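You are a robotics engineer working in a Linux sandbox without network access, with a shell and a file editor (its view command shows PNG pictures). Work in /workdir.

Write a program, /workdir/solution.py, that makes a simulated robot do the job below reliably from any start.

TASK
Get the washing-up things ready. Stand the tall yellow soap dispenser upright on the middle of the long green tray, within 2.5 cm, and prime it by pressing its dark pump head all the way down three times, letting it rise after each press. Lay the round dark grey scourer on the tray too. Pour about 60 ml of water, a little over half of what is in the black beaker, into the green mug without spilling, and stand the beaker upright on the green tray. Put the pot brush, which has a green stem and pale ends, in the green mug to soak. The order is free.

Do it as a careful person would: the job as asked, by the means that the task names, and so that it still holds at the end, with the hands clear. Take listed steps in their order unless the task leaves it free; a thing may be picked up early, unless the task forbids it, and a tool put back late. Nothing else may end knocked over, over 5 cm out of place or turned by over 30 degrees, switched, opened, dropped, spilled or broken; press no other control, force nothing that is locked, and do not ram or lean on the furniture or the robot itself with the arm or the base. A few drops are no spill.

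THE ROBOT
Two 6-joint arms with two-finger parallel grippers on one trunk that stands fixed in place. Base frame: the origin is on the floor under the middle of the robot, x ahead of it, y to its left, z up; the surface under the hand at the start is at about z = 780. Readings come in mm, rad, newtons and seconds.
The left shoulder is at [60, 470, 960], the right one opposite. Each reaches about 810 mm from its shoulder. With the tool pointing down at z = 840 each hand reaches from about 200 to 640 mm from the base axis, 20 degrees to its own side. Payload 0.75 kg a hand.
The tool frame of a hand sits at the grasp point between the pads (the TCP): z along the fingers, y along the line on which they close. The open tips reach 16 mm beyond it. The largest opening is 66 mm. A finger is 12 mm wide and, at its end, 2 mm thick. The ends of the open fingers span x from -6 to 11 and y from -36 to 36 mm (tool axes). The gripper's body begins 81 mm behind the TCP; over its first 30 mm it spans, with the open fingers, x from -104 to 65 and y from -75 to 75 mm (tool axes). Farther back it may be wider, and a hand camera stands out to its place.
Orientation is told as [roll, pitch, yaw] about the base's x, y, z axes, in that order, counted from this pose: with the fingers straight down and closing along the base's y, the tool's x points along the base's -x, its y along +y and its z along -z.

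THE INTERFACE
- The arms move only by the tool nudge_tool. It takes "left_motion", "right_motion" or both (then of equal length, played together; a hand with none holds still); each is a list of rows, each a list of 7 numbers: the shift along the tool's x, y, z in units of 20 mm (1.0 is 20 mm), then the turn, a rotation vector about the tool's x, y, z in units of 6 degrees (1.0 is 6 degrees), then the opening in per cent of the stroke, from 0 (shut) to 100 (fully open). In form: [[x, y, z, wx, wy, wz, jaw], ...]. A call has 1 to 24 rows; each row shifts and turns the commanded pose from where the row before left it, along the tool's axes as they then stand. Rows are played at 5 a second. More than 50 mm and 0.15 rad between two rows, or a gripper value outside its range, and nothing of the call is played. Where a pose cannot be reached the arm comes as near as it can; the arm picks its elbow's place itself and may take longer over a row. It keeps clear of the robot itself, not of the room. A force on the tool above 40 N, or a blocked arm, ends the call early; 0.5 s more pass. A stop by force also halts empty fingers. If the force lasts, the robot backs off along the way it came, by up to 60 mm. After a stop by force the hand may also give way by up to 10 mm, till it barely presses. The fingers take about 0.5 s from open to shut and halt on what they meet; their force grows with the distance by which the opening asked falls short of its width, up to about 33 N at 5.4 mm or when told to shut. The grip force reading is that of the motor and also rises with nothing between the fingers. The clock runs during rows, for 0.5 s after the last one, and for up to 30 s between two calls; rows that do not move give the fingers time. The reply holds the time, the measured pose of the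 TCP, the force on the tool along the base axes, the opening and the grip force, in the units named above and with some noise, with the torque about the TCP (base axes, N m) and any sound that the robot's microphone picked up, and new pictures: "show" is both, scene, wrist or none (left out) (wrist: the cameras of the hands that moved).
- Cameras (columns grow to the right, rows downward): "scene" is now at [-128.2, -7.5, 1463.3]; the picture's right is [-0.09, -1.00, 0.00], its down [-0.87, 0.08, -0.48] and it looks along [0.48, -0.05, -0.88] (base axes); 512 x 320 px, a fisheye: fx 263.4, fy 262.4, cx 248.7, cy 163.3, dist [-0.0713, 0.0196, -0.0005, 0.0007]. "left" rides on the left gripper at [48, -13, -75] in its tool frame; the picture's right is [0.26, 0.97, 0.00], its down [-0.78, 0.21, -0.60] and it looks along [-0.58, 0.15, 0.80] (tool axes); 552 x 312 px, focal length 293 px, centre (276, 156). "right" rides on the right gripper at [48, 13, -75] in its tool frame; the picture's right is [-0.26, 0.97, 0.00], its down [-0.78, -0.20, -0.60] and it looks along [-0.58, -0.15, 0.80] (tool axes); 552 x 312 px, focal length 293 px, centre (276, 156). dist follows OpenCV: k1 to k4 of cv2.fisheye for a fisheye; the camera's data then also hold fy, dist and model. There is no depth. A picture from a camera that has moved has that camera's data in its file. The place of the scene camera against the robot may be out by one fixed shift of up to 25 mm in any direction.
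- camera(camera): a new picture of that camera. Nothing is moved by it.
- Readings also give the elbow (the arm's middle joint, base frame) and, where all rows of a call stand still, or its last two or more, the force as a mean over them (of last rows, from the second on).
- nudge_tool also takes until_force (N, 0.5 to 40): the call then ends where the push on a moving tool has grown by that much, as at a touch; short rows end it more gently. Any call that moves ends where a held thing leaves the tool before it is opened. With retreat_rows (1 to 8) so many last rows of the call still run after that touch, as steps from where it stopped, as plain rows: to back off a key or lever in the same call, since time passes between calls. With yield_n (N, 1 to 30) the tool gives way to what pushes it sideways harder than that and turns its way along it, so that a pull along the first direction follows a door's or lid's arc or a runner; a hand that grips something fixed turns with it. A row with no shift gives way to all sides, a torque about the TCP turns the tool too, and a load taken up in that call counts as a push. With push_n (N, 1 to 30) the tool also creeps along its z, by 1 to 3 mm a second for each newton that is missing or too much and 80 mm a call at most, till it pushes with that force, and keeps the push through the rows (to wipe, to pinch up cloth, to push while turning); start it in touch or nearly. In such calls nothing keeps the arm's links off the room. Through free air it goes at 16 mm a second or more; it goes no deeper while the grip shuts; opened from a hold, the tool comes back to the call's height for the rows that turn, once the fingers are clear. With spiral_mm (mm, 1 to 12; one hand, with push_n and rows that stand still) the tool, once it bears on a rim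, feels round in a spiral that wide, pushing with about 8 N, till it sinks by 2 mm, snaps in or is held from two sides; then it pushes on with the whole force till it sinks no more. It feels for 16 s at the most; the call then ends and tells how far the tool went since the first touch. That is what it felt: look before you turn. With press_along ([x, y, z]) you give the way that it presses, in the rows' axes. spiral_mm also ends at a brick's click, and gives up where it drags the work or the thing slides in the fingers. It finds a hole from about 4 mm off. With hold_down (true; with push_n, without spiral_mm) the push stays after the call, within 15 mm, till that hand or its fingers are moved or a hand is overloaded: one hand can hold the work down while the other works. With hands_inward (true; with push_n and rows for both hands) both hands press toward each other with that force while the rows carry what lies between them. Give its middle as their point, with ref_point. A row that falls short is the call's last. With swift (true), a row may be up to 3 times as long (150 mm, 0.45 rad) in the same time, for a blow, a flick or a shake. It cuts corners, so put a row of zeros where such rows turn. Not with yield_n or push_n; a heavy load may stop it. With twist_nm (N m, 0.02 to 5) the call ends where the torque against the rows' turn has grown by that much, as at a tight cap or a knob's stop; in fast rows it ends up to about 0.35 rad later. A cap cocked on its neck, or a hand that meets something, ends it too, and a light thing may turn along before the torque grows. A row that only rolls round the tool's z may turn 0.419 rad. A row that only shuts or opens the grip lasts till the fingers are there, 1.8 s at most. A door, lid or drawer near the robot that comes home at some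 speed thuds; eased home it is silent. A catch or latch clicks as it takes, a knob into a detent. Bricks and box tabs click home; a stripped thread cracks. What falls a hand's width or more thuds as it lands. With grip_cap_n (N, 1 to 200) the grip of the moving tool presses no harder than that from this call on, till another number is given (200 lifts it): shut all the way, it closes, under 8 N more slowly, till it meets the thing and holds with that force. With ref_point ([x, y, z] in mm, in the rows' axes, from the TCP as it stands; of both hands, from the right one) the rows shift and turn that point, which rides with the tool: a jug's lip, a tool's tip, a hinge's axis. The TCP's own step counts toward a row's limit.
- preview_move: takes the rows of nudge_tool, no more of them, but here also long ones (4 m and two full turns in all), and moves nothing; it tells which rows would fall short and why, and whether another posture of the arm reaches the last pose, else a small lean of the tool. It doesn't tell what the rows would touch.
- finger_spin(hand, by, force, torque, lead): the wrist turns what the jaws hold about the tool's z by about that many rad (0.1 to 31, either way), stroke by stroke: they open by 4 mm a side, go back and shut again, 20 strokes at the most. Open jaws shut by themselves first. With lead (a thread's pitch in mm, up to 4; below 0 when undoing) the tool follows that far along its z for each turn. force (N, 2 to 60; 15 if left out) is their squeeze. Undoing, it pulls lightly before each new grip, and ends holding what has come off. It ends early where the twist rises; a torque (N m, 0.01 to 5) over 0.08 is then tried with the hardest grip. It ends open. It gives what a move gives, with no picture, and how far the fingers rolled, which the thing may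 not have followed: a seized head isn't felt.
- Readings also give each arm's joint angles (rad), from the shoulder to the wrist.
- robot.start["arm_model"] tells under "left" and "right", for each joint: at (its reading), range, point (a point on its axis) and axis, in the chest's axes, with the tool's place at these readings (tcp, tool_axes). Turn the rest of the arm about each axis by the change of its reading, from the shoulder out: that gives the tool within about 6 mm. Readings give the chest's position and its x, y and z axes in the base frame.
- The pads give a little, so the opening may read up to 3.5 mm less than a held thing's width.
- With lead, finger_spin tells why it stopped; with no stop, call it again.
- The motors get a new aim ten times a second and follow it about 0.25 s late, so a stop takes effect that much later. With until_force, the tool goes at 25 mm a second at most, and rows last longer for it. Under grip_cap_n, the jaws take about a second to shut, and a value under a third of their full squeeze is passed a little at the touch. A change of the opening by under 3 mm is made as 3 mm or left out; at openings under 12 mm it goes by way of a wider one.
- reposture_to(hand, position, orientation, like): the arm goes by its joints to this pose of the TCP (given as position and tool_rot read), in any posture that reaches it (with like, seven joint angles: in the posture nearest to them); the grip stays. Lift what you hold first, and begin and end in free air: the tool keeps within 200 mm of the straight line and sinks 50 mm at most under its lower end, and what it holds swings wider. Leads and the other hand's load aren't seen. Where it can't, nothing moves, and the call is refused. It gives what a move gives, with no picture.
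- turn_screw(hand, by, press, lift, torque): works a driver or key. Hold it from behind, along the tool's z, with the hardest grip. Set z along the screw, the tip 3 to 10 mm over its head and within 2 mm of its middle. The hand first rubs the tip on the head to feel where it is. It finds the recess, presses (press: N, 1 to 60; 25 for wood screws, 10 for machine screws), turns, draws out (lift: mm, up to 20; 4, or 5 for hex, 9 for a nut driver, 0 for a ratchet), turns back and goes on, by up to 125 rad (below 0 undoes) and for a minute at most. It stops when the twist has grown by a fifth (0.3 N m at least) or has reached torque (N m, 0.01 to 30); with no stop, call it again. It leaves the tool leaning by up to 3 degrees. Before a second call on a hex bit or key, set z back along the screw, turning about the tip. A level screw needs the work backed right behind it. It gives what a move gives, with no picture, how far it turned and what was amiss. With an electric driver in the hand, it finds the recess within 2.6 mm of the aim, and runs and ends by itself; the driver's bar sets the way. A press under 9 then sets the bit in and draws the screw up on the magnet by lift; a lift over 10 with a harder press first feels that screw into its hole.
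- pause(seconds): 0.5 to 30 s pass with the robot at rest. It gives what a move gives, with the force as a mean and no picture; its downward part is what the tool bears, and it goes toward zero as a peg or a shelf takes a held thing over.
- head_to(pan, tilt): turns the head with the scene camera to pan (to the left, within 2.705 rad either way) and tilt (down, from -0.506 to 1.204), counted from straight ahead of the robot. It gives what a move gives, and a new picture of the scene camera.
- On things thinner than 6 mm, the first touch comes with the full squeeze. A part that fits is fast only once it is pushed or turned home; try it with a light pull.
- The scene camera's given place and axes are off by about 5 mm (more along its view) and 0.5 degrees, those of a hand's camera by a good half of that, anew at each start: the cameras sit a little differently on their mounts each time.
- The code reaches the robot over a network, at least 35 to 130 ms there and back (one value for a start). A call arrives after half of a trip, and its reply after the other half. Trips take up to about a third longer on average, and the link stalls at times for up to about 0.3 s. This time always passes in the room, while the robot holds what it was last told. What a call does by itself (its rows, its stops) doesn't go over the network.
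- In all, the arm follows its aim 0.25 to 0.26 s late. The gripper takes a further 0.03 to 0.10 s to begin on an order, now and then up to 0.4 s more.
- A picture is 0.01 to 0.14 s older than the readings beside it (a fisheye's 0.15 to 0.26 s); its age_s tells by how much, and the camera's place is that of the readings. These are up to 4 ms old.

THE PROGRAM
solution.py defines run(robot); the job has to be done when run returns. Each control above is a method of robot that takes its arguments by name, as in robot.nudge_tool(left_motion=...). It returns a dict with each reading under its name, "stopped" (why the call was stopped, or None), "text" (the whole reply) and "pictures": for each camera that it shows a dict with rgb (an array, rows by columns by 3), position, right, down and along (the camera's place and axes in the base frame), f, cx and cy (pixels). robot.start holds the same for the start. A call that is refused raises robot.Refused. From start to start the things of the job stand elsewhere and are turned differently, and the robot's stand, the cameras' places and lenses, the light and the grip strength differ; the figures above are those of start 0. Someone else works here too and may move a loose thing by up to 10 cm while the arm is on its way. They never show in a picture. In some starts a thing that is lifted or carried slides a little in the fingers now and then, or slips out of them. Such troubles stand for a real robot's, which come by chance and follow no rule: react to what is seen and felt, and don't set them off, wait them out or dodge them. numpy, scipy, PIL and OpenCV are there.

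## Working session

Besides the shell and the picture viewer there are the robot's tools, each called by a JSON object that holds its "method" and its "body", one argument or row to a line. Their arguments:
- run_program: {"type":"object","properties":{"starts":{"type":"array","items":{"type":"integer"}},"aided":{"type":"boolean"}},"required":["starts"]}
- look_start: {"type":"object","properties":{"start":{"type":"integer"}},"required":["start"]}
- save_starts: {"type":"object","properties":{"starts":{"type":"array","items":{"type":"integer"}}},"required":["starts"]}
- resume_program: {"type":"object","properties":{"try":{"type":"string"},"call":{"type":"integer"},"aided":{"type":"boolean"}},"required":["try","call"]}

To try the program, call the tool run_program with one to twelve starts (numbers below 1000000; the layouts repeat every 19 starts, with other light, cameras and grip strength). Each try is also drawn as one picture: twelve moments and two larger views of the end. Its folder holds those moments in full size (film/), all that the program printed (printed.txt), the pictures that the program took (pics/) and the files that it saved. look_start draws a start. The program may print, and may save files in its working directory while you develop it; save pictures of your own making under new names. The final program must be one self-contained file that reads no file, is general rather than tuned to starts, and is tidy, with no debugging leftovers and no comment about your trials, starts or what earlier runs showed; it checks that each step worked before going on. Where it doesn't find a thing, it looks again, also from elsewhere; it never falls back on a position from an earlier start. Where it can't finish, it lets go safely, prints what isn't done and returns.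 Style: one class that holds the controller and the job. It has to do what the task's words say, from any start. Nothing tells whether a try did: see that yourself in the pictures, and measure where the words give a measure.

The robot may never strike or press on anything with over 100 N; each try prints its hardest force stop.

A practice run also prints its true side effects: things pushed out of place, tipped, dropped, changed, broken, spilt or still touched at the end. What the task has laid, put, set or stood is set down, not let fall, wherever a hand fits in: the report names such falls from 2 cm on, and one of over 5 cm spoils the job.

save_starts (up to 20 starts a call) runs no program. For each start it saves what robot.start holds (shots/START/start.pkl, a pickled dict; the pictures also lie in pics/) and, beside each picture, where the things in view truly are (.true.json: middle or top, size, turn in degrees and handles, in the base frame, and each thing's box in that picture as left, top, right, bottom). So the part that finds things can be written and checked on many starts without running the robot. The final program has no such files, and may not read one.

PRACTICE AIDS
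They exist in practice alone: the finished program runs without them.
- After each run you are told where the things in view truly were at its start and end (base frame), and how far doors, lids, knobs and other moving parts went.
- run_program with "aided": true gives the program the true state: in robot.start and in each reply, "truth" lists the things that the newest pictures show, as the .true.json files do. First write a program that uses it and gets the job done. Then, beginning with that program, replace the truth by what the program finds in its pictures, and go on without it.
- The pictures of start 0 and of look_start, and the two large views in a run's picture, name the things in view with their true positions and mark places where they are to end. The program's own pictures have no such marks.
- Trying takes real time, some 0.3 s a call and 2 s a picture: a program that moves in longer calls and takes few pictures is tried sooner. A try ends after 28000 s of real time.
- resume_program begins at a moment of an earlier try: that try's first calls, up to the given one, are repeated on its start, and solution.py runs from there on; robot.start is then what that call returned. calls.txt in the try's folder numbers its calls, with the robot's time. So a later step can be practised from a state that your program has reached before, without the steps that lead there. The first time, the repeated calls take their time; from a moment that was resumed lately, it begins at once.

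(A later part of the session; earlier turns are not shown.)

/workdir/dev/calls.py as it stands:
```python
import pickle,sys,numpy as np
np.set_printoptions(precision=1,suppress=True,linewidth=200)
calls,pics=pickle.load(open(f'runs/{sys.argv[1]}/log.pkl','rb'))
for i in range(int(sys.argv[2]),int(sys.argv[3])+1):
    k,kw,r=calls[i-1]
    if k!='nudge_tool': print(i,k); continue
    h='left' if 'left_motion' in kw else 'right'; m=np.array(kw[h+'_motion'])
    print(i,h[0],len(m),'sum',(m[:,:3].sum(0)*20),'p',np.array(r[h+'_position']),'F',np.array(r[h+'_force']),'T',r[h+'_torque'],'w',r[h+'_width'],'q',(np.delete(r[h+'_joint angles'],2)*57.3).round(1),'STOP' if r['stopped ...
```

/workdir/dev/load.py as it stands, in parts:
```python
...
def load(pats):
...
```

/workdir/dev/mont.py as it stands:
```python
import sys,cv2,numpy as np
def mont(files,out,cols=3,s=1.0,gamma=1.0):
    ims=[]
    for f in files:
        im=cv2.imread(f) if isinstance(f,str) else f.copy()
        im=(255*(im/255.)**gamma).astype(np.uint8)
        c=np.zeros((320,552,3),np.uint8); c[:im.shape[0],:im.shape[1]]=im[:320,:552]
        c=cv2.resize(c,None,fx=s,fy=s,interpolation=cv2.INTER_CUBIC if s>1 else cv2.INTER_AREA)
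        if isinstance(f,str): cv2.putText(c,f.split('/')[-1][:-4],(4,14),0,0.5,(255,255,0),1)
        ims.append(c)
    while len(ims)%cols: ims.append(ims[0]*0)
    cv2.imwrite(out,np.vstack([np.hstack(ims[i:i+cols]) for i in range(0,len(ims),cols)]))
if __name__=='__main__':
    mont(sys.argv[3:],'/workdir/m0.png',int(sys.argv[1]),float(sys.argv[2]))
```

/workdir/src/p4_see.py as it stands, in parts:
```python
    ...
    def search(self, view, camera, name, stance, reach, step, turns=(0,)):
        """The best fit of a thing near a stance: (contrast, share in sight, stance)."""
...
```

{"method": "run_program", "body": {
  "starts": [14,10,12,7,11,18,0,1,2],
  "aided": true
}}

```text
start 14: the program ran to its end; ended at 384 s after 235 calls; force stops 0; side effects: none; picture: runs/024_start14/film.png
truly, at the start (base frame, mm): soap dispenser middle [445.0, 168.0, 887.0], turned 162.0 degrees; sponge tray middle [594.0, -17.0, 788.0], turned -69.0 degrees; soap pump middle [450.0, 184.0, 1024.0], slid to -0.0 (shut 0.0, open 14.0); steel scourer middle [477.0, -363.0, 793.0], turned 121.0 degrees; beaker middle [377.0, 61.0, 823.0], turned -41.0 degrees; tea mug middle [406.0, -93.0, 828.0], turned -71.0 degrees; pot brush middle [295.0, -188.0, 839.0], turned 66.0 degrees; water jug middle [400.0, 410.0, 845.0], turned -90.0 degrees
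truly, at the end (base frame, mm): soap dispenser middle [593.0, -21.0, 891.0], turned -165.0 degrees; sponge tray middle [594.0, -16.0, 788.0], turned -69.0 degrees; soap pump middle [589.0, -4.0, 1028.0], slid to -0.0 (shut 0.0, open 14.0); steel scourer middle [562.0, 62.0, 797.0], turned 91.0 degrees; beaker middle [622.0, -91.0, 827.0], turned -36.0 degrees; tea mug middle [406.0, -93.0, 828.0], turned -71.0 degrees; pot brush middle [402.0, -82.0, 843.0], turned 48.0 degrees; water jug middle [400.0, 410.0, 845.0], turned -90.0 degrees
truly, parts that move: soap pump slides from 0 (shut) to 14 (open) mm: -0 at the start, -0 to 14 on the way, -0 at the end; table stove knob turns from 0 (shut) to 150 (open) degrees: 0 at the start, 0 to 0 on the way, 0 at the end; cartridge lock lever slides from 0 (shut) to 28 (open) mm: 27.7 at the start, 27.7 to 27.7 on the way, 27.7 at the end; cartridge cover turns from 0 (shut) to 115 (open) degrees: -0 at the start, -0 to -0 on the way, -0 at the end; rice cooker cook key slides from 0 (shut) to 2 (open) mm: -0 at the start, -0 to -0 on the way, -0 at the end; sesame mill crank turns from 0 (shut) to 360 (open) degrees: -0 at the start, -0 to -0 on the way, -0 at the end; rice cooker lid turns from 0 (shut) to 100 (open) degrees: -0 at the start, -0 to -0 on the way, -0 at the end
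Trying again: the dispenser is no longer where it was.
Trying again: the dispenser is no longer where it was.
All is done.
scoR beaR beaker 112.7ml mug 61.2ml bruR disL disL disL calls 235 t 384 cpu 28

start 10: the program ran to its end; ended at 286 s after 199 calls; force stops 0; side effects: none; picture: runs/024_start10/film.png
truly, at the start (base frame, mm): soap dispenser middle [497.0, 68.0, 887.0], turned -95.0 degrees; sponge tray middle [605.0, -39.0, 788.0], turned 99.0 degrees; soap pump middle [480.0, 70.0, 1024.0], slid to -0.0 (shut 0.0, open 14.0); steel scourer middle [478.0, -216.0, 793.0], turned 74.0 degrees; beaker middle [324.0, 103.0, 823.0], turned -50.0 degrees; tea mug middle [409.0, -58.0, 828.0], turned -11.0 degrees; pot brush middle [291.0, -201.0, 839.0], turned 134.0 degrees; water jug middle [350.0, 410.0, 845.0], turned -90.0 degrees; rice measure middle [540.0, 470.0, 815.0], turned -90.0 degrees
truly, at the end (base frame, mm): soap dispenser middle [602.0, -40.0, 891.0], turned -84.0 degrees; sponge tray middle [606.0, -38.0, 788.0], turned 99.0 degrees; soap pump middle [585.0, -42.0, 1028.0], slid to -0.0 (shut 0.0, open 14.0); steel scourer middle [616.0, -106.0, 797.0], turned 64.0 degrees; beaker middle [594.0, 39.0, 827.0], turned -13.0 degrees; tea mug middle [409.0, -58.0, 828.0], turned -11.0 degrees; pot brush middle [396.0, -54.0, 843.0], turned 50.0 degrees; water jug middle [350.0, 410.0, 845.0], turned -90.0 degrees
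truly, parts that move: soap pump slides from 0 (shut) to 14 (open) mm: -0 at the start, -0 to 14 on the way, -0 at the end; table stove knob turns from 0 (shut) to 150 (open) degrees: 0 at the start, 0 to 0 on the way, 0 at the end; cartridge lock lever slides from 0 (shut) to 28 (open) mm: 27.7 at the start, 27.7 to 27.7 on the way, 27.7 at the end; cartridge cover turns from 0 (shut) to 115 (open) degrees: -0 at the start, -0 to -0 on the way, -0 at the end; rice cooker cook key slides from 0 (shut) to 2 (open) mm: -0 at the start, -0 to -0 on the way, -0 at the end; rice cooker lid turns from 0 (shut) to 100 (open) degrees: -0 at the start, -0 to -0 on the way, -0 at the end; sesame mill crank turns from 0 (shut) to 360 (open) degrees: -0 at the start, -0 to -0 on the way, -0 at the end
All is done.
scoR disL beaL beaker 111.1ml mug 61.2ml bruR calls 199 t 286 cpu 23

start 12: the program ran to its end; ended at 310 s after 204 calls; force stops 0; side effects: none; picture: runs/024_start12/film.png
truly, at the start (base frame, mm): soap dispenser middle [434.0, 283.0, 887.0], turned 130.0 degrees; sponge tray middle [639.0, 58.0, 788.0], turned -82.0 degrees; soap pump middle [447.0, 294.0, 1024.0], slid to -0.0 (shut 0.0, open 14.0); steel scourer middle [508.0, -302.0, 793.0], turned -176.0 degrees; beaker middle [448.0, 190.0, 823.0], turned -97.0 degrees; tea mug middle [399.0, -39.0, 828.0], turned -136.0 degrees; pot brush middle [325.0, -240.0, 839.0], turned -60.0 degrees
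truly, at the end (base frame, mm): soap dispenser middle [635.0, 55.0, 891.0], turned 133.0 degrees; sponge tray middle [638.0, 57.0, 788.0], turned -82.0 degrees; soap pump middle [647.0, 67.0, 1028.0], slid to -0.0 (shut 0.0, open 14.0); steel scourer middle [643.0, -12.0, 797.0], turned 152.0 degrees; beaker middle [622.0, 131.0, 827.0], turned -67.0 degrees; tea mug middle [399.0, -39.0, 828.0], turned -135.0 degrees; pot brush middle [406.0, -25.0, 843.0], turned -104.0 degrees; water jug middle [400.0, 460.0, 845.0], turned -90.0 degrees
truly, parts that move: soap pump slides from 0 (shut) to 14 (open) mm: -0 at the start, -0 to 14 on the way, -0 at the end; table stove knob turns from 0 (shut) to 150 (open) degrees: 0 at the start, 0 to 0 on the way, 0 at the end; cartridge lock lever slides from 0 (shut) to 28 (open) mm: 27.7 at the start, 27.7 to 27.7 on the way, 27.7 at the end; cartridge cover turns from 0 (shut) to 115 (open) degrees: -0 at the start, -0 to -0 on the way, -0 at the end; rice cooker lid turns from 0 (shut) to 100 (open) degrees: -0 at the start, -0 to -0 on the way, -0 at the end; rice cooker cook key slides from 0 (shut) to 2 (open) mm: -0 at the start, -0 to -0 on the way, -0 at the end
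All is done.
scoR disL beaL beaker 111.7ml mug 60.8ml bruR calls 204 t 310 cpu 23

start 7: the program ran to its end; ended at 371 s after 238 calls; force stops 0; side effects: none; picture: runs/024_start7/film.png
truly, at the start (base frame, mm): soap dispenser middle [364.0, 129.0, 887.0], turned 9.0 degrees; sponge tray middle [588.0, -122.0, 788.0], turned -80.0 degrees; soap pump middle [367.0, 112.0, 1024.0], slid to -0.0 (shut 0.0, open 14.0); steel scourer middle [391.0, -460.0, 793.0], turned -166.0 degrees; beaker middle [358.0, -63.0, 823.0], turned -65.0 degrees; tea mug middle [315.0, -167.0, 828.0], turned 166.0 degrees; pot brush middle [321.0, -351.0, 839.0], turned -102.0 degrees; water jug middle [350.0, 310.0, 845.0], turned -90.0 degrees
truly, at the end (base frame, mm): soap dispenser middle [586.0, -121.0, 891.0], turned -28.0 degrees; sponge tray middle [589.0, -121.0, 788.0], turned -80.0 degrees; soap pump middle [578.0, -136.0, 1028.0], slid to -0.0 (shut 0.0, open 14.0); steel scourer middle [599.0, -188.0, 797.0], turned -104.0 degrees; beaker middle [574.0, -38.0, 827.0], turned -42.0 degrees; tea mug middle [315.0, -167.0, 828.0], turned 166.0 degrees; pot brush middle [329.0, -168.0, 843.0], turned -131.0 degrees; water jug middle [350.0, 310.0, 845.0], turned -90.0 degrees
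truly, parts that move: soap pump slides from 0 (shut) to 14 (open) mm: -0 at the start, -0 to 14 on the way, -0 at the end; rice cooker cook key slides from 0 (shut) to 2 (open) mm: -0 at the start, -0 to -0 on the way, -0 at the end; table stove knob turns from 0 (shut) to 150 (open) degrees: 0 at the start, 0 to 0 on the way, 0 at the end; cartridge lock lever slides from 0 (shut) to 28 (open) mm: 27.7 at the start, 27.7 to 27.7 on the way, 27.7 at the end; cartridge cover turns from 0 (shut) to 115 (open) degrees: -0 at the start, -0 to -0 on the way, -0 at the end; rice cooker lid turns from 0 (shut) to 100 (open) degrees: -0 at the start, -0 to -0 on the way, -0 at the end; sesame mill crank turns from 0 (shut) to 360 (open) degrees: -0 at the start, -0 to -0 on the way, -0 at the end
All is done.
scoR beaR beaker 112.5ml mug 61.3ml bruR disL disR calls 238 t 371 cpu 27

start 11: the program ran to its end; ended at 394 s after 260 calls; force stops 0; side effects: spilled 6 ml or g; something was spilt; picture: runs/024_start11/film.png
truly, at the start (base frame, mm): soap dispenser middle [573.0, 164.0, 887.0], turned -92.0 degrees; sponge tray middle [623.0, -52.0, 788.0], turned 83.0 degrees; soap pump middle [556.0, 164.0, 1024.0], slid to -0.0 (shut 0.0, open 14.0); steel scourer middle [467.0, -350.0, 793.0], turned 74.0 degrees; beaker middle [392.0, 73.0, 823.0], turned -120.0 degrees; tea mug middle [363.0, -190.0, 828.0], turned -124.0 degrees; pot brush middle [372.0, -386.0, 839.0], turned 174.0 degrees; water jug middle [400.0, 409.0, 845.0], turned -90.0 degrees
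truly, at the end (base frame, mm): soap dispenser middle [620.0, -54.0, 891.0], turned -92.0 degrees; sponge tray middle [623.0, -52.0, 788.0], turned 83.0 degrees; soap pump middle [603.0, -54.0, 1028.0], slid to -0.0 (shut 0.0, open 14.0); steel scourer middle [631.0, 22.0, 797.0], turned -177.0 degrees; beaker middle [604.0, -130.0, 827.0], turned -139.0 degrees; tea mug middle [363.0, -190.0, 828.0], turned -124.0 degrees; pot brush middle [374.0, -175.0, 843.0], turned -137.0 degrees; water jug middle [400.0, 409.0, 845.0], turned -90.0 degrees
truly, parts that move: soap pump slides from 0 (shut) to 14 (open) mm: -0 at the start, -0 to 14 on the way, -0 at the end; rice cooker cook key slides from 0 (shut) to 2 (open) mm: -0 at the start, -0 to -0 on the way, -0 at the end; table stove knob turns from 0 (shut) to 150 (open) degrees: 0 at the start, 0 to 0 on the way, 0 at the end; cartridge lock lever slides from 0 (shut) to 28 (open) mm: 27.7 at the start, 27.7 to 27.7 on the way, 27.7 at the end; cartridge cover turns from 0 (shut) to 115 (open) degrees: -0 at the start, -0 to -0 on the way, -0 at the end; rice cooker lid turns from 0 (shut) to 100 (open) degrees: -0 at the start, -0 to -0 on the way, -0 at the end; sesame mill crank turns from 0 (shut) to 360 (open) degrees: -0 at the start, -0 to -0 on the way, -0 at the end
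Trying again: the scourer is not between the fingers.
All is done.
beaR beaker 111.1ml mug 50.7ml bruR disL scoR moved:sco@140:17 moved:sco@141:37 scoR scoL calls 260 t 394 cpu 28

start 18: the program ran to its end; ended at 316 s after 205 calls; force stops 0; side effects: none; picture: runs/024_start18/film.png
truly, at the start (base frame, mm): soap dispenser middle [428.0, 267.0, 887.0], turned -37.0 degrees; sponge tray middle [597.0, 23.0, 788.0], turned 107.0 degrees; soap pump middle [417.0, 253.0, 1024.0], slid to -0.0 (shut 0.0, open 14.0); steel scourer middle [479.0, -219.0, 793.0], turned 1.0 degrees; beaker middle [316.0, 43.0, 823.0], turned -27.0 degrees; tea mug middle [432.0, -30.0, 828.0], turned -91.0 degrees; pot brush middle [552.0, -208.0, 839.0], turned 66.0 degrees
truly, at the end (base frame, mm): soap dispenser middle [590.0, 19.0, 891.0], turned -37.0 degrees; sponge tray middle [597.0, 23.0, 788.0], turned 107.0 degrees; soap pump middle [580.0, 6.0, 1028.0], slid to -0.0 (shut 0.0, open 14.0); steel scourer middle [622.0, -45.0, 797.0], turned -18.0 degrees; beaker middle [577.0, 93.0, 827.0], turned -17.0 degrees; tea mug middle [432.0, -30.0, 828.0], turned -91.0 degrees; pot brush middle [433.0, -13.0, 843.0], turned 62.0 degrees; water jug middle [400.0, 460.0, 845.0], turned -90.0 degrees
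truly, parts that move: soap pump slides from 0 (shut) to 14 (open) mm: -0 at the start, -0 to 14 on the way, -0 at the end; cartridge lock lever slides from 0 (shut) to 28 (open) mm: 27.7 at the start, 27.7 to 27.7 on the way, 27.7 at the end; rice cooker cook key slides from 0 (shut) to 2 (open) mm: -0 at the start, -0 to -0 on the way, -0 at the end; table stove knob turns from 0 (shut) to 150 (open) degrees: 0 at the start, 0 to 0 on the way, 0 at the end; cartridge cover turns from 0 (shut) to 115 (open) degrees: -0 at the start, -0 to -0 on the way, -0 at the end; rice cooker lid turns from 0 (shut) to 100 (open) degrees: -0 at the start, -0 to -0 on the way, -0 at the end
All is done.
beaL beaker 113.0ml mug 64.1ml bruR scoR disL calls 205 t 316 cpu 23

start 0: the program ran to its end; ended at 314 s after 209 calls; force stops 0; side effects: none; picture: runs/024_start0/film.png
truly, at the start (base frame, mm): soap dispenser middle [476.0, 229.0, 887.0], turned 54.0 degrees; sponge tray middle [587.0, 39.0, 788.0], turned -96.0 degrees; soap pump middle [490.0, 219.0, 1024.0], slid to -0.0 (shut 0.0, open 14.0); steel scourer middle [471.0, -138.0, 793.0], turned 129.0 degrees; beaker middle [431.0, 49.0, 823.0], turned -144.0 degrees; tea mug middle [306.0, -39.0, 828.0], turned 158.0 degrees; pot brush middle [238.0, -229.0, 839.0], turned -111.0 degrees; small pot middle [350.0, -750.0, 818.0], turned -90.0 degrees
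truly, at the end (base frame, mm): soap dispenser middle [582.0, 41.0, 891.0], turned 32.0 degrees; sponge tray middle [586.0, 38.0, 788.0], turned -96.0 degrees; soap pump middle [591.0, 27.0, 1028.0], slid to -0.0 (shut 0.0, open 14.0); steel scourer middle [576.0, -36.0, 797.0], turned 99.0 degrees; beaker middle [593.0, 110.0, 827.0], turned -130.0 degrees; tea mug middle [305.0, -40.0, 828.0], turned 158.0 degrees; pot brush middle [315.0, -43.0, 843.0], turned -120.0 degrees; water jug middle [350.0, 510.0, 845.0], turned -90.0 degrees
truly, parts that move: soap pump slides from 0 (shut) to 14 (open) mm: -0 at the start, -0 to 14 on the way, -0 at the end; table stove knob turns from 0 (shut) to 150 (open) degrees: 0 at the start, 0 to 0 on the way, 0 at the end; cartridge lock lever slides from 0 (shut) to 28 (open) mm: 27.7 at the start, 27.7 to 27.7 on the way, 27.7 at the end; cartridge cover turns from 0 (shut) to 115 (open) degrees: -0 at the start, -0 to -0 on the way, -0 at the end; rice cooker cook key slides from 0 (shut) to 2 (open) mm: -0 at the start, -0 to -0 on the way, -0 at the end; rice cooker lid turns from 0 (shut) to 100 (open) degrees: -0 at the start, -0 to -0 on the way, -0 at the end; sesame mill crank turns from 0 (shut) to 360 (open) degrees: -0 at the start, -0 to -0 on the way, -0 at the end; salad spinner lid turns from 0 (shut) to 100 (open) degrees: -0 at the start, -0 to -0 on the way, -0 at the end
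Trying again: the scourer is no longer where it was.
All is done.
scoR moved:sco@18:57 disL scoR beaL beaker 111.8ml mug 64.0ml bruR calls 209 t 314 cpu 27

start 1: the program ran to its end; ended at 311 s after 205 calls; force stops 0; side effects: none; picture: runs/024_start1/film.png
truly, at the start (base frame, mm): soap dispenser middle [534.0, 292.0, 887.0], turned -13.0 degrees; sponge tray middle [613.0, 61.0, 788.0], turned 80.0 degrees; soap pump middle [530.0, 275.0, 1024.0], slid to -0.0 (shut 0.0, open 14.0); steel scourer middle [538.0, -259.0, 793.0], turned 155.0 degrees; beaker middle [483.0, 196.0, 823.0], turned -26.0 degrees; tea mug middle [390.0, 22.0, 828.0], turned 136.0 degrees; pot brush middle [412.0, -193.0, 839.0], turned 36.0 degrees; floor fan vanes middle [62.0, -736.0, 990.0], turned to 0.0 degrees (shut 0.0, open 180.0)
truly, at the end (base frame, mm): soap dispenser middle [606.0, 59.0, 891.0], turned -30.0 degrees; sponge tray middle [613.0, 61.0, 788.0], turned 80.0 degrees; soap pump middle [598.0, 44.0, 1028.0], slid to -0.0 (shut 0.0, open 14.0); steel scourer middle [603.0, -12.0, 797.0], turned 123.0 degrees; beaker middle [630.0, 131.0, 827.0], turned -22.0 degrees; tea mug middle [390.0, 22.0, 828.0], turned 136.0 degrees; pot brush middle [401.0, 10.0, 843.0], turned 54.0 degrees; water jug middle [450.0, 510.0, 845.0], turned -90.0 degrees; floor fan vanes middle [62.0, -736.0, 990.0], turned to 0.0 degrees (shut 0.0, open 180.0)
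truly, parts that move: soap pump slides from 0 (shut) to 14 (open) mm: -0 at the start, -0 to 14 on the way, -0 at the end; floor fan vanes turns from 0 (shut) to 180 (open) degrees: 0 at the start, 0 to 0 on the way, 0 at the end; cartridge lock lever slides from 0 (shut) to 28 (open) mm: 27.7 at the start, 27.7 to 27.7 on the way, 27.7 at the end; table stove knob turns from 0 (shut) to 150 (open) degrees: 0 at the start, 0 to 0 on the way, 0 at the end; rice cooker cook key slides from 0 (shut) to 2 (open) mm: -0 at the start, -0 to -0 on the way, -0 at the end; rice cooker lid turns from 0 (shut) to 100 (open) degrees: -0 at the start, -0 to -0 on the way, -0 at the end; cartridge cover turns from 0 (shut) to 115 (open) degrees: -0 at the start, -0 to -0 on the way, -0 at the end; spinner basket turns from 0 (shut) to 360 (open) degrees: 0 at the start, 0 to 0 on the way, 0 at the end
All is done.
disL beaL beaker 112.5ml mug 59.1ml bruR scoR calls 205 t 311 cpu 23

start 2: the program ran to its end; ended at 297 s after 204 calls; force stops 0; side effects: none; picture: runs/024_start2/film.png
truly, at the start (base frame, mm): soap dispenser middle [421.0, 154.0, 887.0], turned 80.0 degrees; sponge tray middle [550.0, -9.0, 788.0], turned 86.0 degrees; soap pump middle [438.0, 151.0, 1024.0], slid to -0.0 (shut 0.0, open 14.0); steel scourer middle [463.0, -291.0, 793.0], turned 89.0 degrees; beaker middle [410.0, 256.0, 823.0], turned -70.0 degrees; tea mug middle [319.0, 13.0, 828.0], turned -152.0 degrees; pot brush middle [394.0, -124.0, 839.0], turned 177.0 degrees; water jug middle [350.0, 460.0, 845.0], turned -90.0 degrees; rice measure middle [540.0, 520.0, 815.0], turned -90.0 degrees; steel rice bowl middle [545.0, 385.0, 808.0], turned -90.0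 degrees
truly, at the end (base frame, mm): soap dispenser middle [545.0, -12.0, 891.0], turned 89.0 degrees; sponge tray middle [551.0, -8.0, 788.0], turned 86.0 degrees; soap pump middle [562.0, -13.0, 1028.0], slid to -0.0 (shut 0.0, open 14.0); steel scourer middle [544.0, -78.0, 797.0], turned 93.0 degrees; beaker middle [555.0, 67.0, 827.0], turned -53.0 degrees; tea mug middle [319.0, 13.0, 828.0], turned -152.0 degrees; pot brush middle [336.0, 23.0, 843.0], turned -144.0 degrees; water jug middle [350.0, 460.0, 845.0], turned -90.0 degrees; rice measure middle [540.0, 520.0, 815.0], turned -90.0 degrees
truly, parts that move: soap pump slides from 0 (shut) to 14 (open) mm: -0 at the start, -0 to 14 on the way, -0 at the end; table stove knob turns from 0 (shut) to 150 (open) degrees: 0 at the start, 0 to 0 on the way, 0 at the end; cartridge lock lever slides from 0 (shut) to 28 (open) mm: 27.7 at the start, 27.7 to 27.7 on the way, 27.7 at the end; cartridge cover turns from 0 (shut) to 115 (open) degrees: -0 at the start, -0 to -0 on the way, -0 at the end; rice cooker cook key slides from 0 (shut) to 2 (open) mm: -0 at the start, -0 to -0 on the way, -0 at the end; sesame mill crank turns from 0 (shut) to 360 (open) degrees: -0 at the start, -0 to -0 on the way, -0 at the end; rice cooker lid turns from 0 (shut) to 100 (open) degrees: -0 at the start, -0 to -0 on the way, -0 at the end
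All is done.
scoR disL beaL beaker 111.3ml mug 63.0ml bruR calls 204 t 297 cpu 23
```

```bash
cd /workdir; awk '($1>=19 && $1<=48) || ($1>=134 && $1<=147)' runs/024_start11/log.txt | grep -v -E "TAKE_STOCK|in bring|EXAMINE" | cut -c1-170; grep -B3 "in pick_up the dispenser is no" runs/024_start14/log.txt | grep -E "look|glide" | cut -c1-130
```

```text
 19 look right dis 0.82/0.8 bea 0.71/1.0  | 
 19 water beaker 111.1
 19 PICK_UP beaker right cost 0.1 dip 40
 20  glide r 2 at [353.  49. 864.] miss [-0.1  0.6  1.9] q [ 70.  35.  92. -76.  27.  94.] w 66.0
 21 look scene tra 0.87/0.8 dis 0.92/1.0 bea!0.36/0.2  | 
 22 look right tra 0.61/0.2 dis 0.68/0.5 bea 0.75/0.9  | 
 23  glide r 3 at [374.  61. 843.] miss [ 1.4 -1.6  0.5] q [ 68.  40.  86. -75.  26.  91.] w 66.0
 24  glide r 1 at [375.  63. 843.] miss [1.9 0.5 0.6] q [ 68.  41.  86. -75.  26.  91.] w 66.0
 25  glide r 3 at [394.  77. 822.] miss [-0.5  0.2  2. ] q [ 67.  46.  79. -72.  25.  87.] w 66.0
 26  jaw r 0 54.6
 27  glide r 3 at [395.  76. 854.] miss [ 0.2 -1.4 -2.7] q [ 67.  43.  78. -66.  27.  79.] w 54.6
 28   grip beaker 0.00/0.0
 28 look scene tra 0.87/0.7 dis 0.91/0.8  | bea[-0.2 -1.9]
 28 POUR right 111.1
 31  glide r 3 at [ 285. -129.  854.] miss [-1.6 -0.6 -2.9] q [ 78.  31. 103. -53.  74. 131.] w 54.6
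 31 CONFIRM mug right
 32   grip beaker 0.00/0.0
 32 look scene tra 0.83/1.0 dis 0.88/1.0 sco 0.95/0.5  | bea[-0.4  0.3]
 33  glide l 1 at [ 288.   29. 1119.] miss [ 0.6 -1.7  0.9] q [ 62.  25.  43.   3. 101. -17.] w 66.0
 34   grip beaker 0.34/0.2
 34 look left tra 0.95/0.6 mug 0.71/1.0 bru 0.88/1.0 sco 0.95/1.0  | bea[-0.3 -0.1]
 35  glide l 1 at [ 289.  470. 1179.] miss [-1.1  0.1 -1. ] q [  1. -20.  87.  -1. 113.  -1.] w 66.0
 36  glide r 6 at [ 285. -130.  917.] miss [-1.  -0.3 -0.5] q [ 78.  23. 101. -52.  80. 125.] w 53.8
 38  glide r 10 at [ 331. -155.  928.] miss [ 0.3 -1.1  0.4] q [ 58.  14.  99. -23.  67.  93.] w 53.0
 39   grip beaker 0.00/0.0
 39 look scene tra 0.92/0.7 dis 0.90/1.0 mug 0.76/0.3 bru 0.82/0.8 sco!0.28/0.2  | bea[-16.9   9.3]
 41  glide r 9 at [ 286. -130.  918.] miss [0.  0.  0.2] q [ 78.  23. 101. -52.  80. 125.] w 53.0
 41 PUT_DOWN right
 43   TRUE beaker in hand [-7.1  1.5  2.3] tilt 2.5 w 51.2 z 36.5
 45  glide r 4 at [ 614. -125.  877.] miss [1.1 0.4 4.9] q [ 40.  43.  75. -60.  28.  74.] w 51.2
 45 CONFIRM tray right
 46   grip beaker 0.00/0.0
 46 look scene tra 0.87/0.7 dis 0.90/1.0 mug 0.88/1.0 bru 0.88/1.0 sco 0.92/1.0  | bea[11.2  2.8]
 47  glide r 1 at [ 614. -125.  877.] miss [1.5 0.7 5. ] q [ 40.  43.  75. -60.  28.  73.] w 51.2
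 48  glide r 1 at [ 612. -126.  869.] miss [ 0.  -0.9 -2.4] q [ 40.  43.  75. -60.  28.  73.] w 51.2
134 look scene tra 0.91/0.5 dis 0.87/0.9 mug 0.83/0.8 bea 0.61/0.9 bru 0.69/0.6 sco 0.92/1.0  | tra[-4.4  0.1]
134 BRING scourer right cost 0.0 dip 82
135  glide r 1 at [ 341. -122. 1048.] miss [ 1.9 -0.3  1.9] q [52. 16. 71. -3. 92.  3.] w 66.0
136 look right tra 0.90/0.4 dis 0.90/0.5 mug 0.77/0.6 bru 0.65/0.3  | bru[-4.  -4.3]
137  glide r 1 at [ 378. -349.  954.] miss [-0.1  1.4  1.6] q [ 22.  -1. 112.  -4.  67.   3.] w 66.0
138 look right bea 0.31/0.3 sco 0.98/1.0  | bru[-4.1 -4.3]
138 PICK_UP scourer right cost 0.0 dip 82
139   TRUE scourer loose [-5. -1.  0.] tilt 0.0 w None z 0.0
139  glide r 1 at [ 457. -350.  867.] miss [-0.5 -2.6 -0.7] q [ 17.  16. 108.  -3.  48.  -1.] w 66.0
140   TRUE scourer loose [-17.  -3.   0.] tilt 0.0 w None z 0.0
140 look scene tra 0.89/0.5 dis 0.81/0.9 mug 0.82/0.8 bea 0.61/0.9 bru 0.31/0.6 sco 0.86/0.6  | tra[-4.3 -0.4] bru[-4.8 -4.4] sco[21.4  5. ]
141   TRUE scourer loose [-36.  -7.   0.] tilt 0.0 w None z 0.0
141 look right sco!-0.01/0.9  | tra[-4.3 -0.4] bru[-4.8 -4.4] sco[57.4 12. ]
142  glide r 3 at [ 463. -345.  839.] miss [0.5 0.9 1.8] q [ 18.  20. 109.  -3.  43.  -1.] w 66.0
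143  glide r 1 at [ 461. -346.  836.] miss [-1.2  0.5 -1.5] q [ 18.  20. 109.  -3.  43.  -1.] w 66.0
144  glide r 3 at [ 465. -345.  804.] miss [-2.2 -0.3  0.1] q [ 18.  25. 109.  -3.  39.  -1.] w 66.0
145  jaw r 0 0.0
145 SETBACK in pick_up the scourer is not between the fingers
145 LET_GO right
146  jaw r 66.0 66.0
147  glide r 6 at [ 456. -350.  866.] miss [-1.5 -0.7 -1.2] q [ 18.  16. 108.  -3.  49.  -1.] w 66.0
142  glide l 2 at [380. 169. 986.] miss [-1.9 -0.9  1.6] q [  68.   14.  128. -108.   71.  145.] w 66.0
143 look scene tra 0.97/0.7 mug 0.86/0.8 bea 0.76/1.0 bru 0.61/0.6 sco 0.88/1.0  | bru[5.5 3.4]
144 look left   | bru[5.5 3.4]
153  glide l 2 at [385. 184. 994.] miss [-0.5  1.3  3. ] q [  61.    4.  137. -120.   55.  146.] w 66.0
154 look scene tra 0.94/0.7 dis!0.54/0.2 mug 0.84/0.8 bea 0.74/1.0 bru 0.63/0.6 sco 0.89/1.0  | bru[6.  2.9]
155 look left   | bru[6.  2.9]
```

```bash
cd /workdir; ls runs/024_start11/ov | tr '\n' ' ' | cut -c1-900; python dev/calls.py 024_start11 36 42 | cut -c1-200; grep -n -E "water mug" runs/024_start11/log.txt
```

```text
004_scene.jpg 008_left.jpg 011_right.jpg 013_scene.jpg 015_right.jpg 017_right.jpg 019_right.jpg 021_scene.jpg 022_right.jpg 028_scene.jpg 032_scene.jpg 034_left.jpg 039_scene.jpg 046_scene.jpg 063_scene.jpg 065_right.jpg 068_right.jpg 070_right.jpg 072_scene.jpg 073_right.jpg 078_scene.jpg 081_scene.jpg 099_scene.jpg 101_left.jpg 103_left.jpg 106_scene.jpg 107_left.jpg 112_scene.jpg 115_scene.jpg 134_scene.jpg 136_right.jpg 138_right.jpg 140_scene.jpg 141_right.jpg 149_scene.jpg 151_right.jpg 153_right.jpg 155_scene.jpg 156_right.jpg 161_scene.jpg 165_scene.jpg 167_left.jpg 185_scene.jpg 187_left.jpg 189_left.jpg 191_scene.jpg 192_left.jpg 197_scene.jpg 200_scene.jpg 218_scene.jpg 220_right.jpg 223_scene.jpg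 260_scene.jpg 
36 r 8 sum [-52.5   1.6 -38.7] p [ 287.9 -125.2  924.1] F [-0.2  0.2 -9.9] T [0.26, -0.03, 0.25] w 53.8 q [ 78.5  23.2 100.7 -51.7  79.7 125.1] 
37 r 7 sum [-21.5  -5.5  19.4] p [ 312.3 -141.8  928.5] F [ 2.5  9.9 -6.4] T [-0.27, -0.12, -0.16] w 53.0 q [ 69.2  16.8 101.4 -39.3  71.  111.3] 
38 r 7 sum [-27.1  -1.9   9.2] p [ 334.8 -156.9  931. ] F [-0.7  2.  -8.7] T [-0.33, 0.05, -0.13] w 53.0 q [ 58.5  14.2  99.1 -22.6  67.3  92.9] 
39 camera
40 r 19 sum [  9.1  -1.  -18.5] p [ 334.9 -157.6  949.1] F [ 0.7  0.3 -9.3] T [0.27, -0.08, 0.08] w 53.0 q [ 60.2  13.   98.2 -26.2  70.1  95. ] 
41 r 10 sum [65.8  8.7 -1.3] p [ 288.9 -124.7  924.8] F [ -1.  -12.2   0.3] T [0.23, 0.23, 0.18] w 53.0 q [ 78.4  23.1 100.7 -51.9  79.6 125.1] 
42 r 10 sum [77.6  4.4  6. ] p [ 250.5 -101.7  860.3] F [ -2.4 -11.7   3.4] T [-0.2, -0.07, -0.28] w 53.0 q [ 83.9  31.2 100.7 -50.9  75.  133. ] 
67: 66 water mug 50.7
```

```bash
cd /workdir; python dev/mont.py 2 1.25 runs/024_start11/ov/034_left.jpg runs/024_start11/ov/039_scene.jpg runs/024_start11/ov/065_right.jpg runs/024_start11/ov/063_scene.jpg runs/024_start14/ov/144_left.jpg runs/024_start14/ov/155_left.jpg
```

```text
(no output)
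```

View /workdir/m0.png

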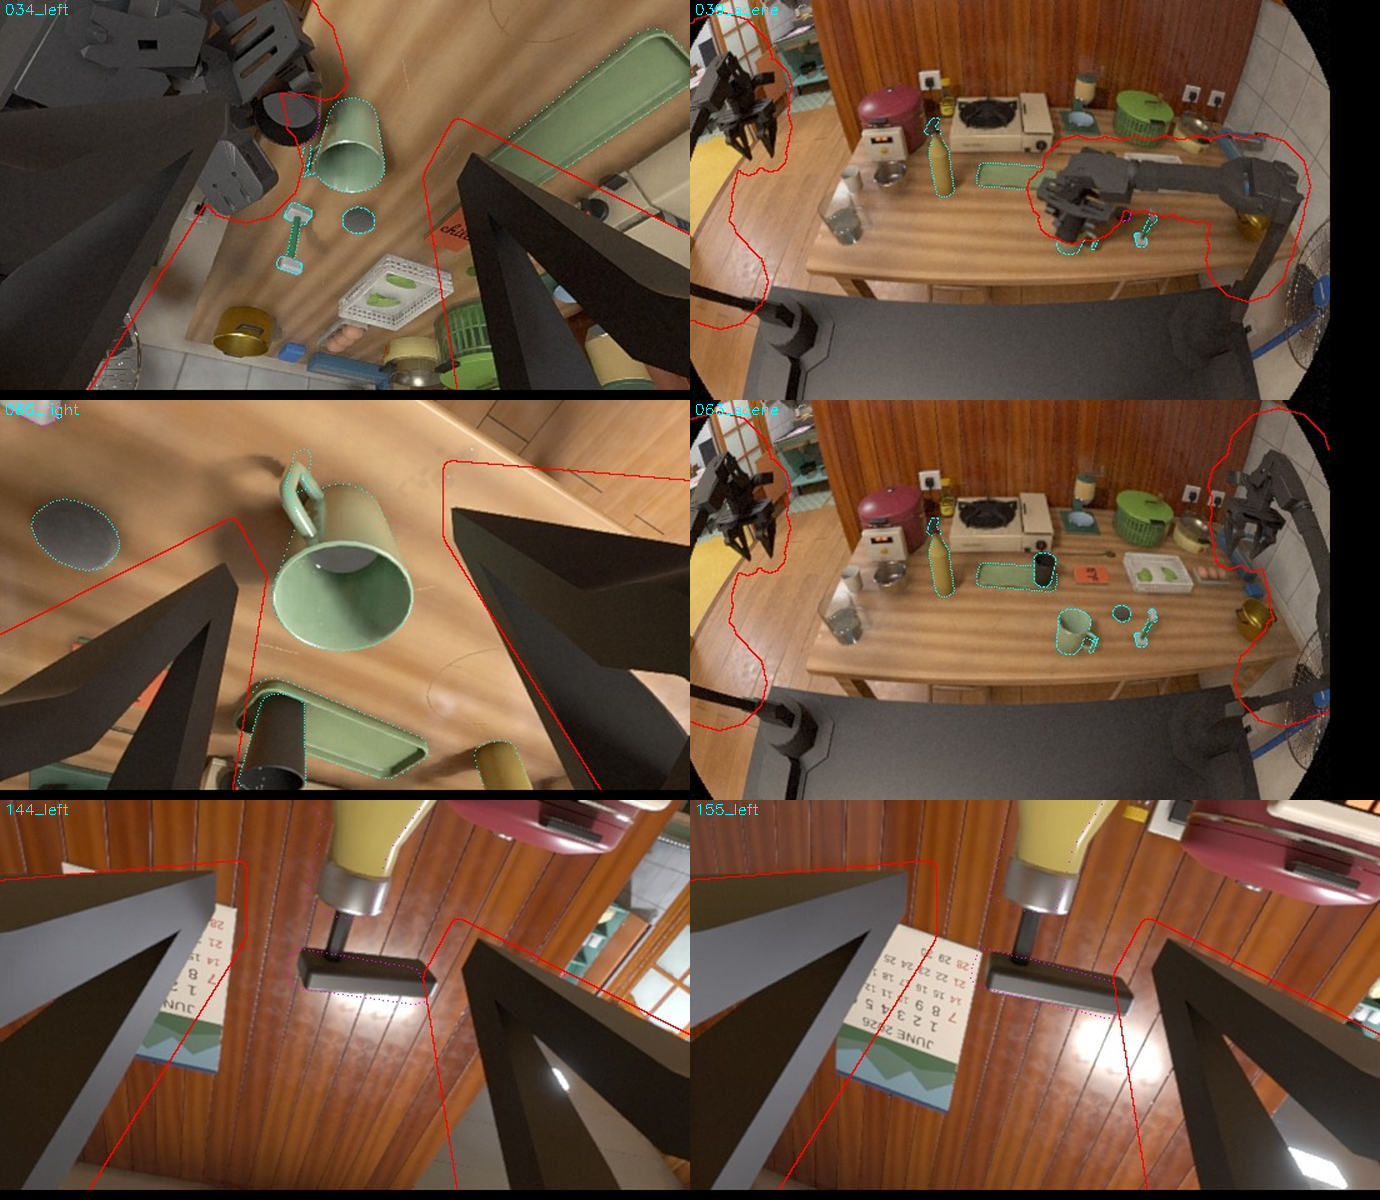

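```bash
cd /workdir; grep -E "^(3[7-9]|4[0-2]) " runs/024_start11/calls.txt; cat > dev/drops.py <<'E'
import pickle,sys,re,cv2,numpy as np
ims=[]
for run in sys.argv[1:]:
    log=open(f'/workdir/runs/{run}/log.txt').read()
    calls,pics=pickle.load(open(f'/workdir/runs/{run}/log.pkl','rb'))
    n=int(re.search(r'(\d+) water mug',log).group(1))
    p=[p for p in pics if p[0]<=n][-1]
    im=p[2]['pictures'][p[1]]['rgb'][...,::-1].copy()
    g=im.astype(np.float32); im=np.uint8(np.clip(g+2*(g-cv2.GaussianBlur(g,(0,0),6)),0,255))
    cv2.putText(im,run,(3,12),0,.45,(255,255,0)); ims.append(cv2.resize(im,None,fx=1.2,fy=1.2))
while len(ims)%2: ims.append(0*ims[0])
cv2.imwrite('/workdir/m0.png',np.vstack([np.hstack(ims[i:i+2]) for i in range(0,len(ims),2)]))
E
python dev/drops.py 024_start11 024_start7 024_start14 024_start10 024_start18 024_start1; for r in runs/02[34]_*; do python - $r <<'E'
import pickle,sys,numpy as np
calls,_=pickle.load(open(sys.argv[1]+'/log.pkl','rb'))
for i,(k,kw,r) in enumerate(calls):
    if kw.get('swift'):
        h='left' if 'left_motion' in kw else 'right'
        print(sys.argv[1][5:],i+1,h[0],len(kw[h+'_motion']),round(r['t']-calls[i-1][2]['t'],2),(np.delete(r[h+'_joint angles'],2)*57.3).round(),r[h+'_width'])
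E
done
```

```text
37 67.0 s nudge_tool
38 69.0 s nudge_tool
39 69.0 s camera
40 73.8 s nudge_tool
41 76.4 s nudge_tool
42 79.5 s nudge_toolTraceback (most recent call last):
  File "<stdin>", line 6, in <module>
KeyError: 't'
Traceback (most recent call last):
  File "<stdin>", line 6, in <module>
KeyError: 't'
Traceback (most recent call last):
  File "<stdin>", line 6, in <module>
KeyError: 't'
Traceback (most recent call last):
  File "<stdin>", line 6, in <module>
KeyError: 't'
Traceback (most recent call last):
  File "<stdin>", line 6, in <module>
KeyError: 't'
Traceback (most recent call last):
  File "<stdin>", line 6, in <module>
KeyError: 't'
Traceback (most recent call last):
  File "<stdin>", line 6, in <module>
KeyError: 't'
Traceback (most recent call last):
  File "<stdin>", line 6, in <module>
KeyError: 't'
Traceback (most recent call last):
  File "<stdin>", line 6, in <module>
KeyError: 't'
Traceback (most recent call last):
  File "<stdin>", line 6, in <module>
KeyError: 't'
Traceback (most recent call last):
  File "<stdin>", line 6, in <module>
KeyError: 't'
Traceback (most recent call last):
  File "<stdin>", line 6, in <module>
KeyError: 't'
Traceback (most recent call last):
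  File "<stdin>", line 6, in <module>
KeyError: 't'
Traceback (most recent call last):
  File "<stdin>", line 6, in <module>
KeyError: 't'
Traceback (most recent call last):
  File "<stdin>", line 6, in <module>
KeyError: 't'
Traceback (most recent call last):
  File "<stdin>", line 6, in <module>
KeyError: 't'
Traceback (most recent call last):
  File "<stdin>", line 6, in <module>
KeyError: 't'
```

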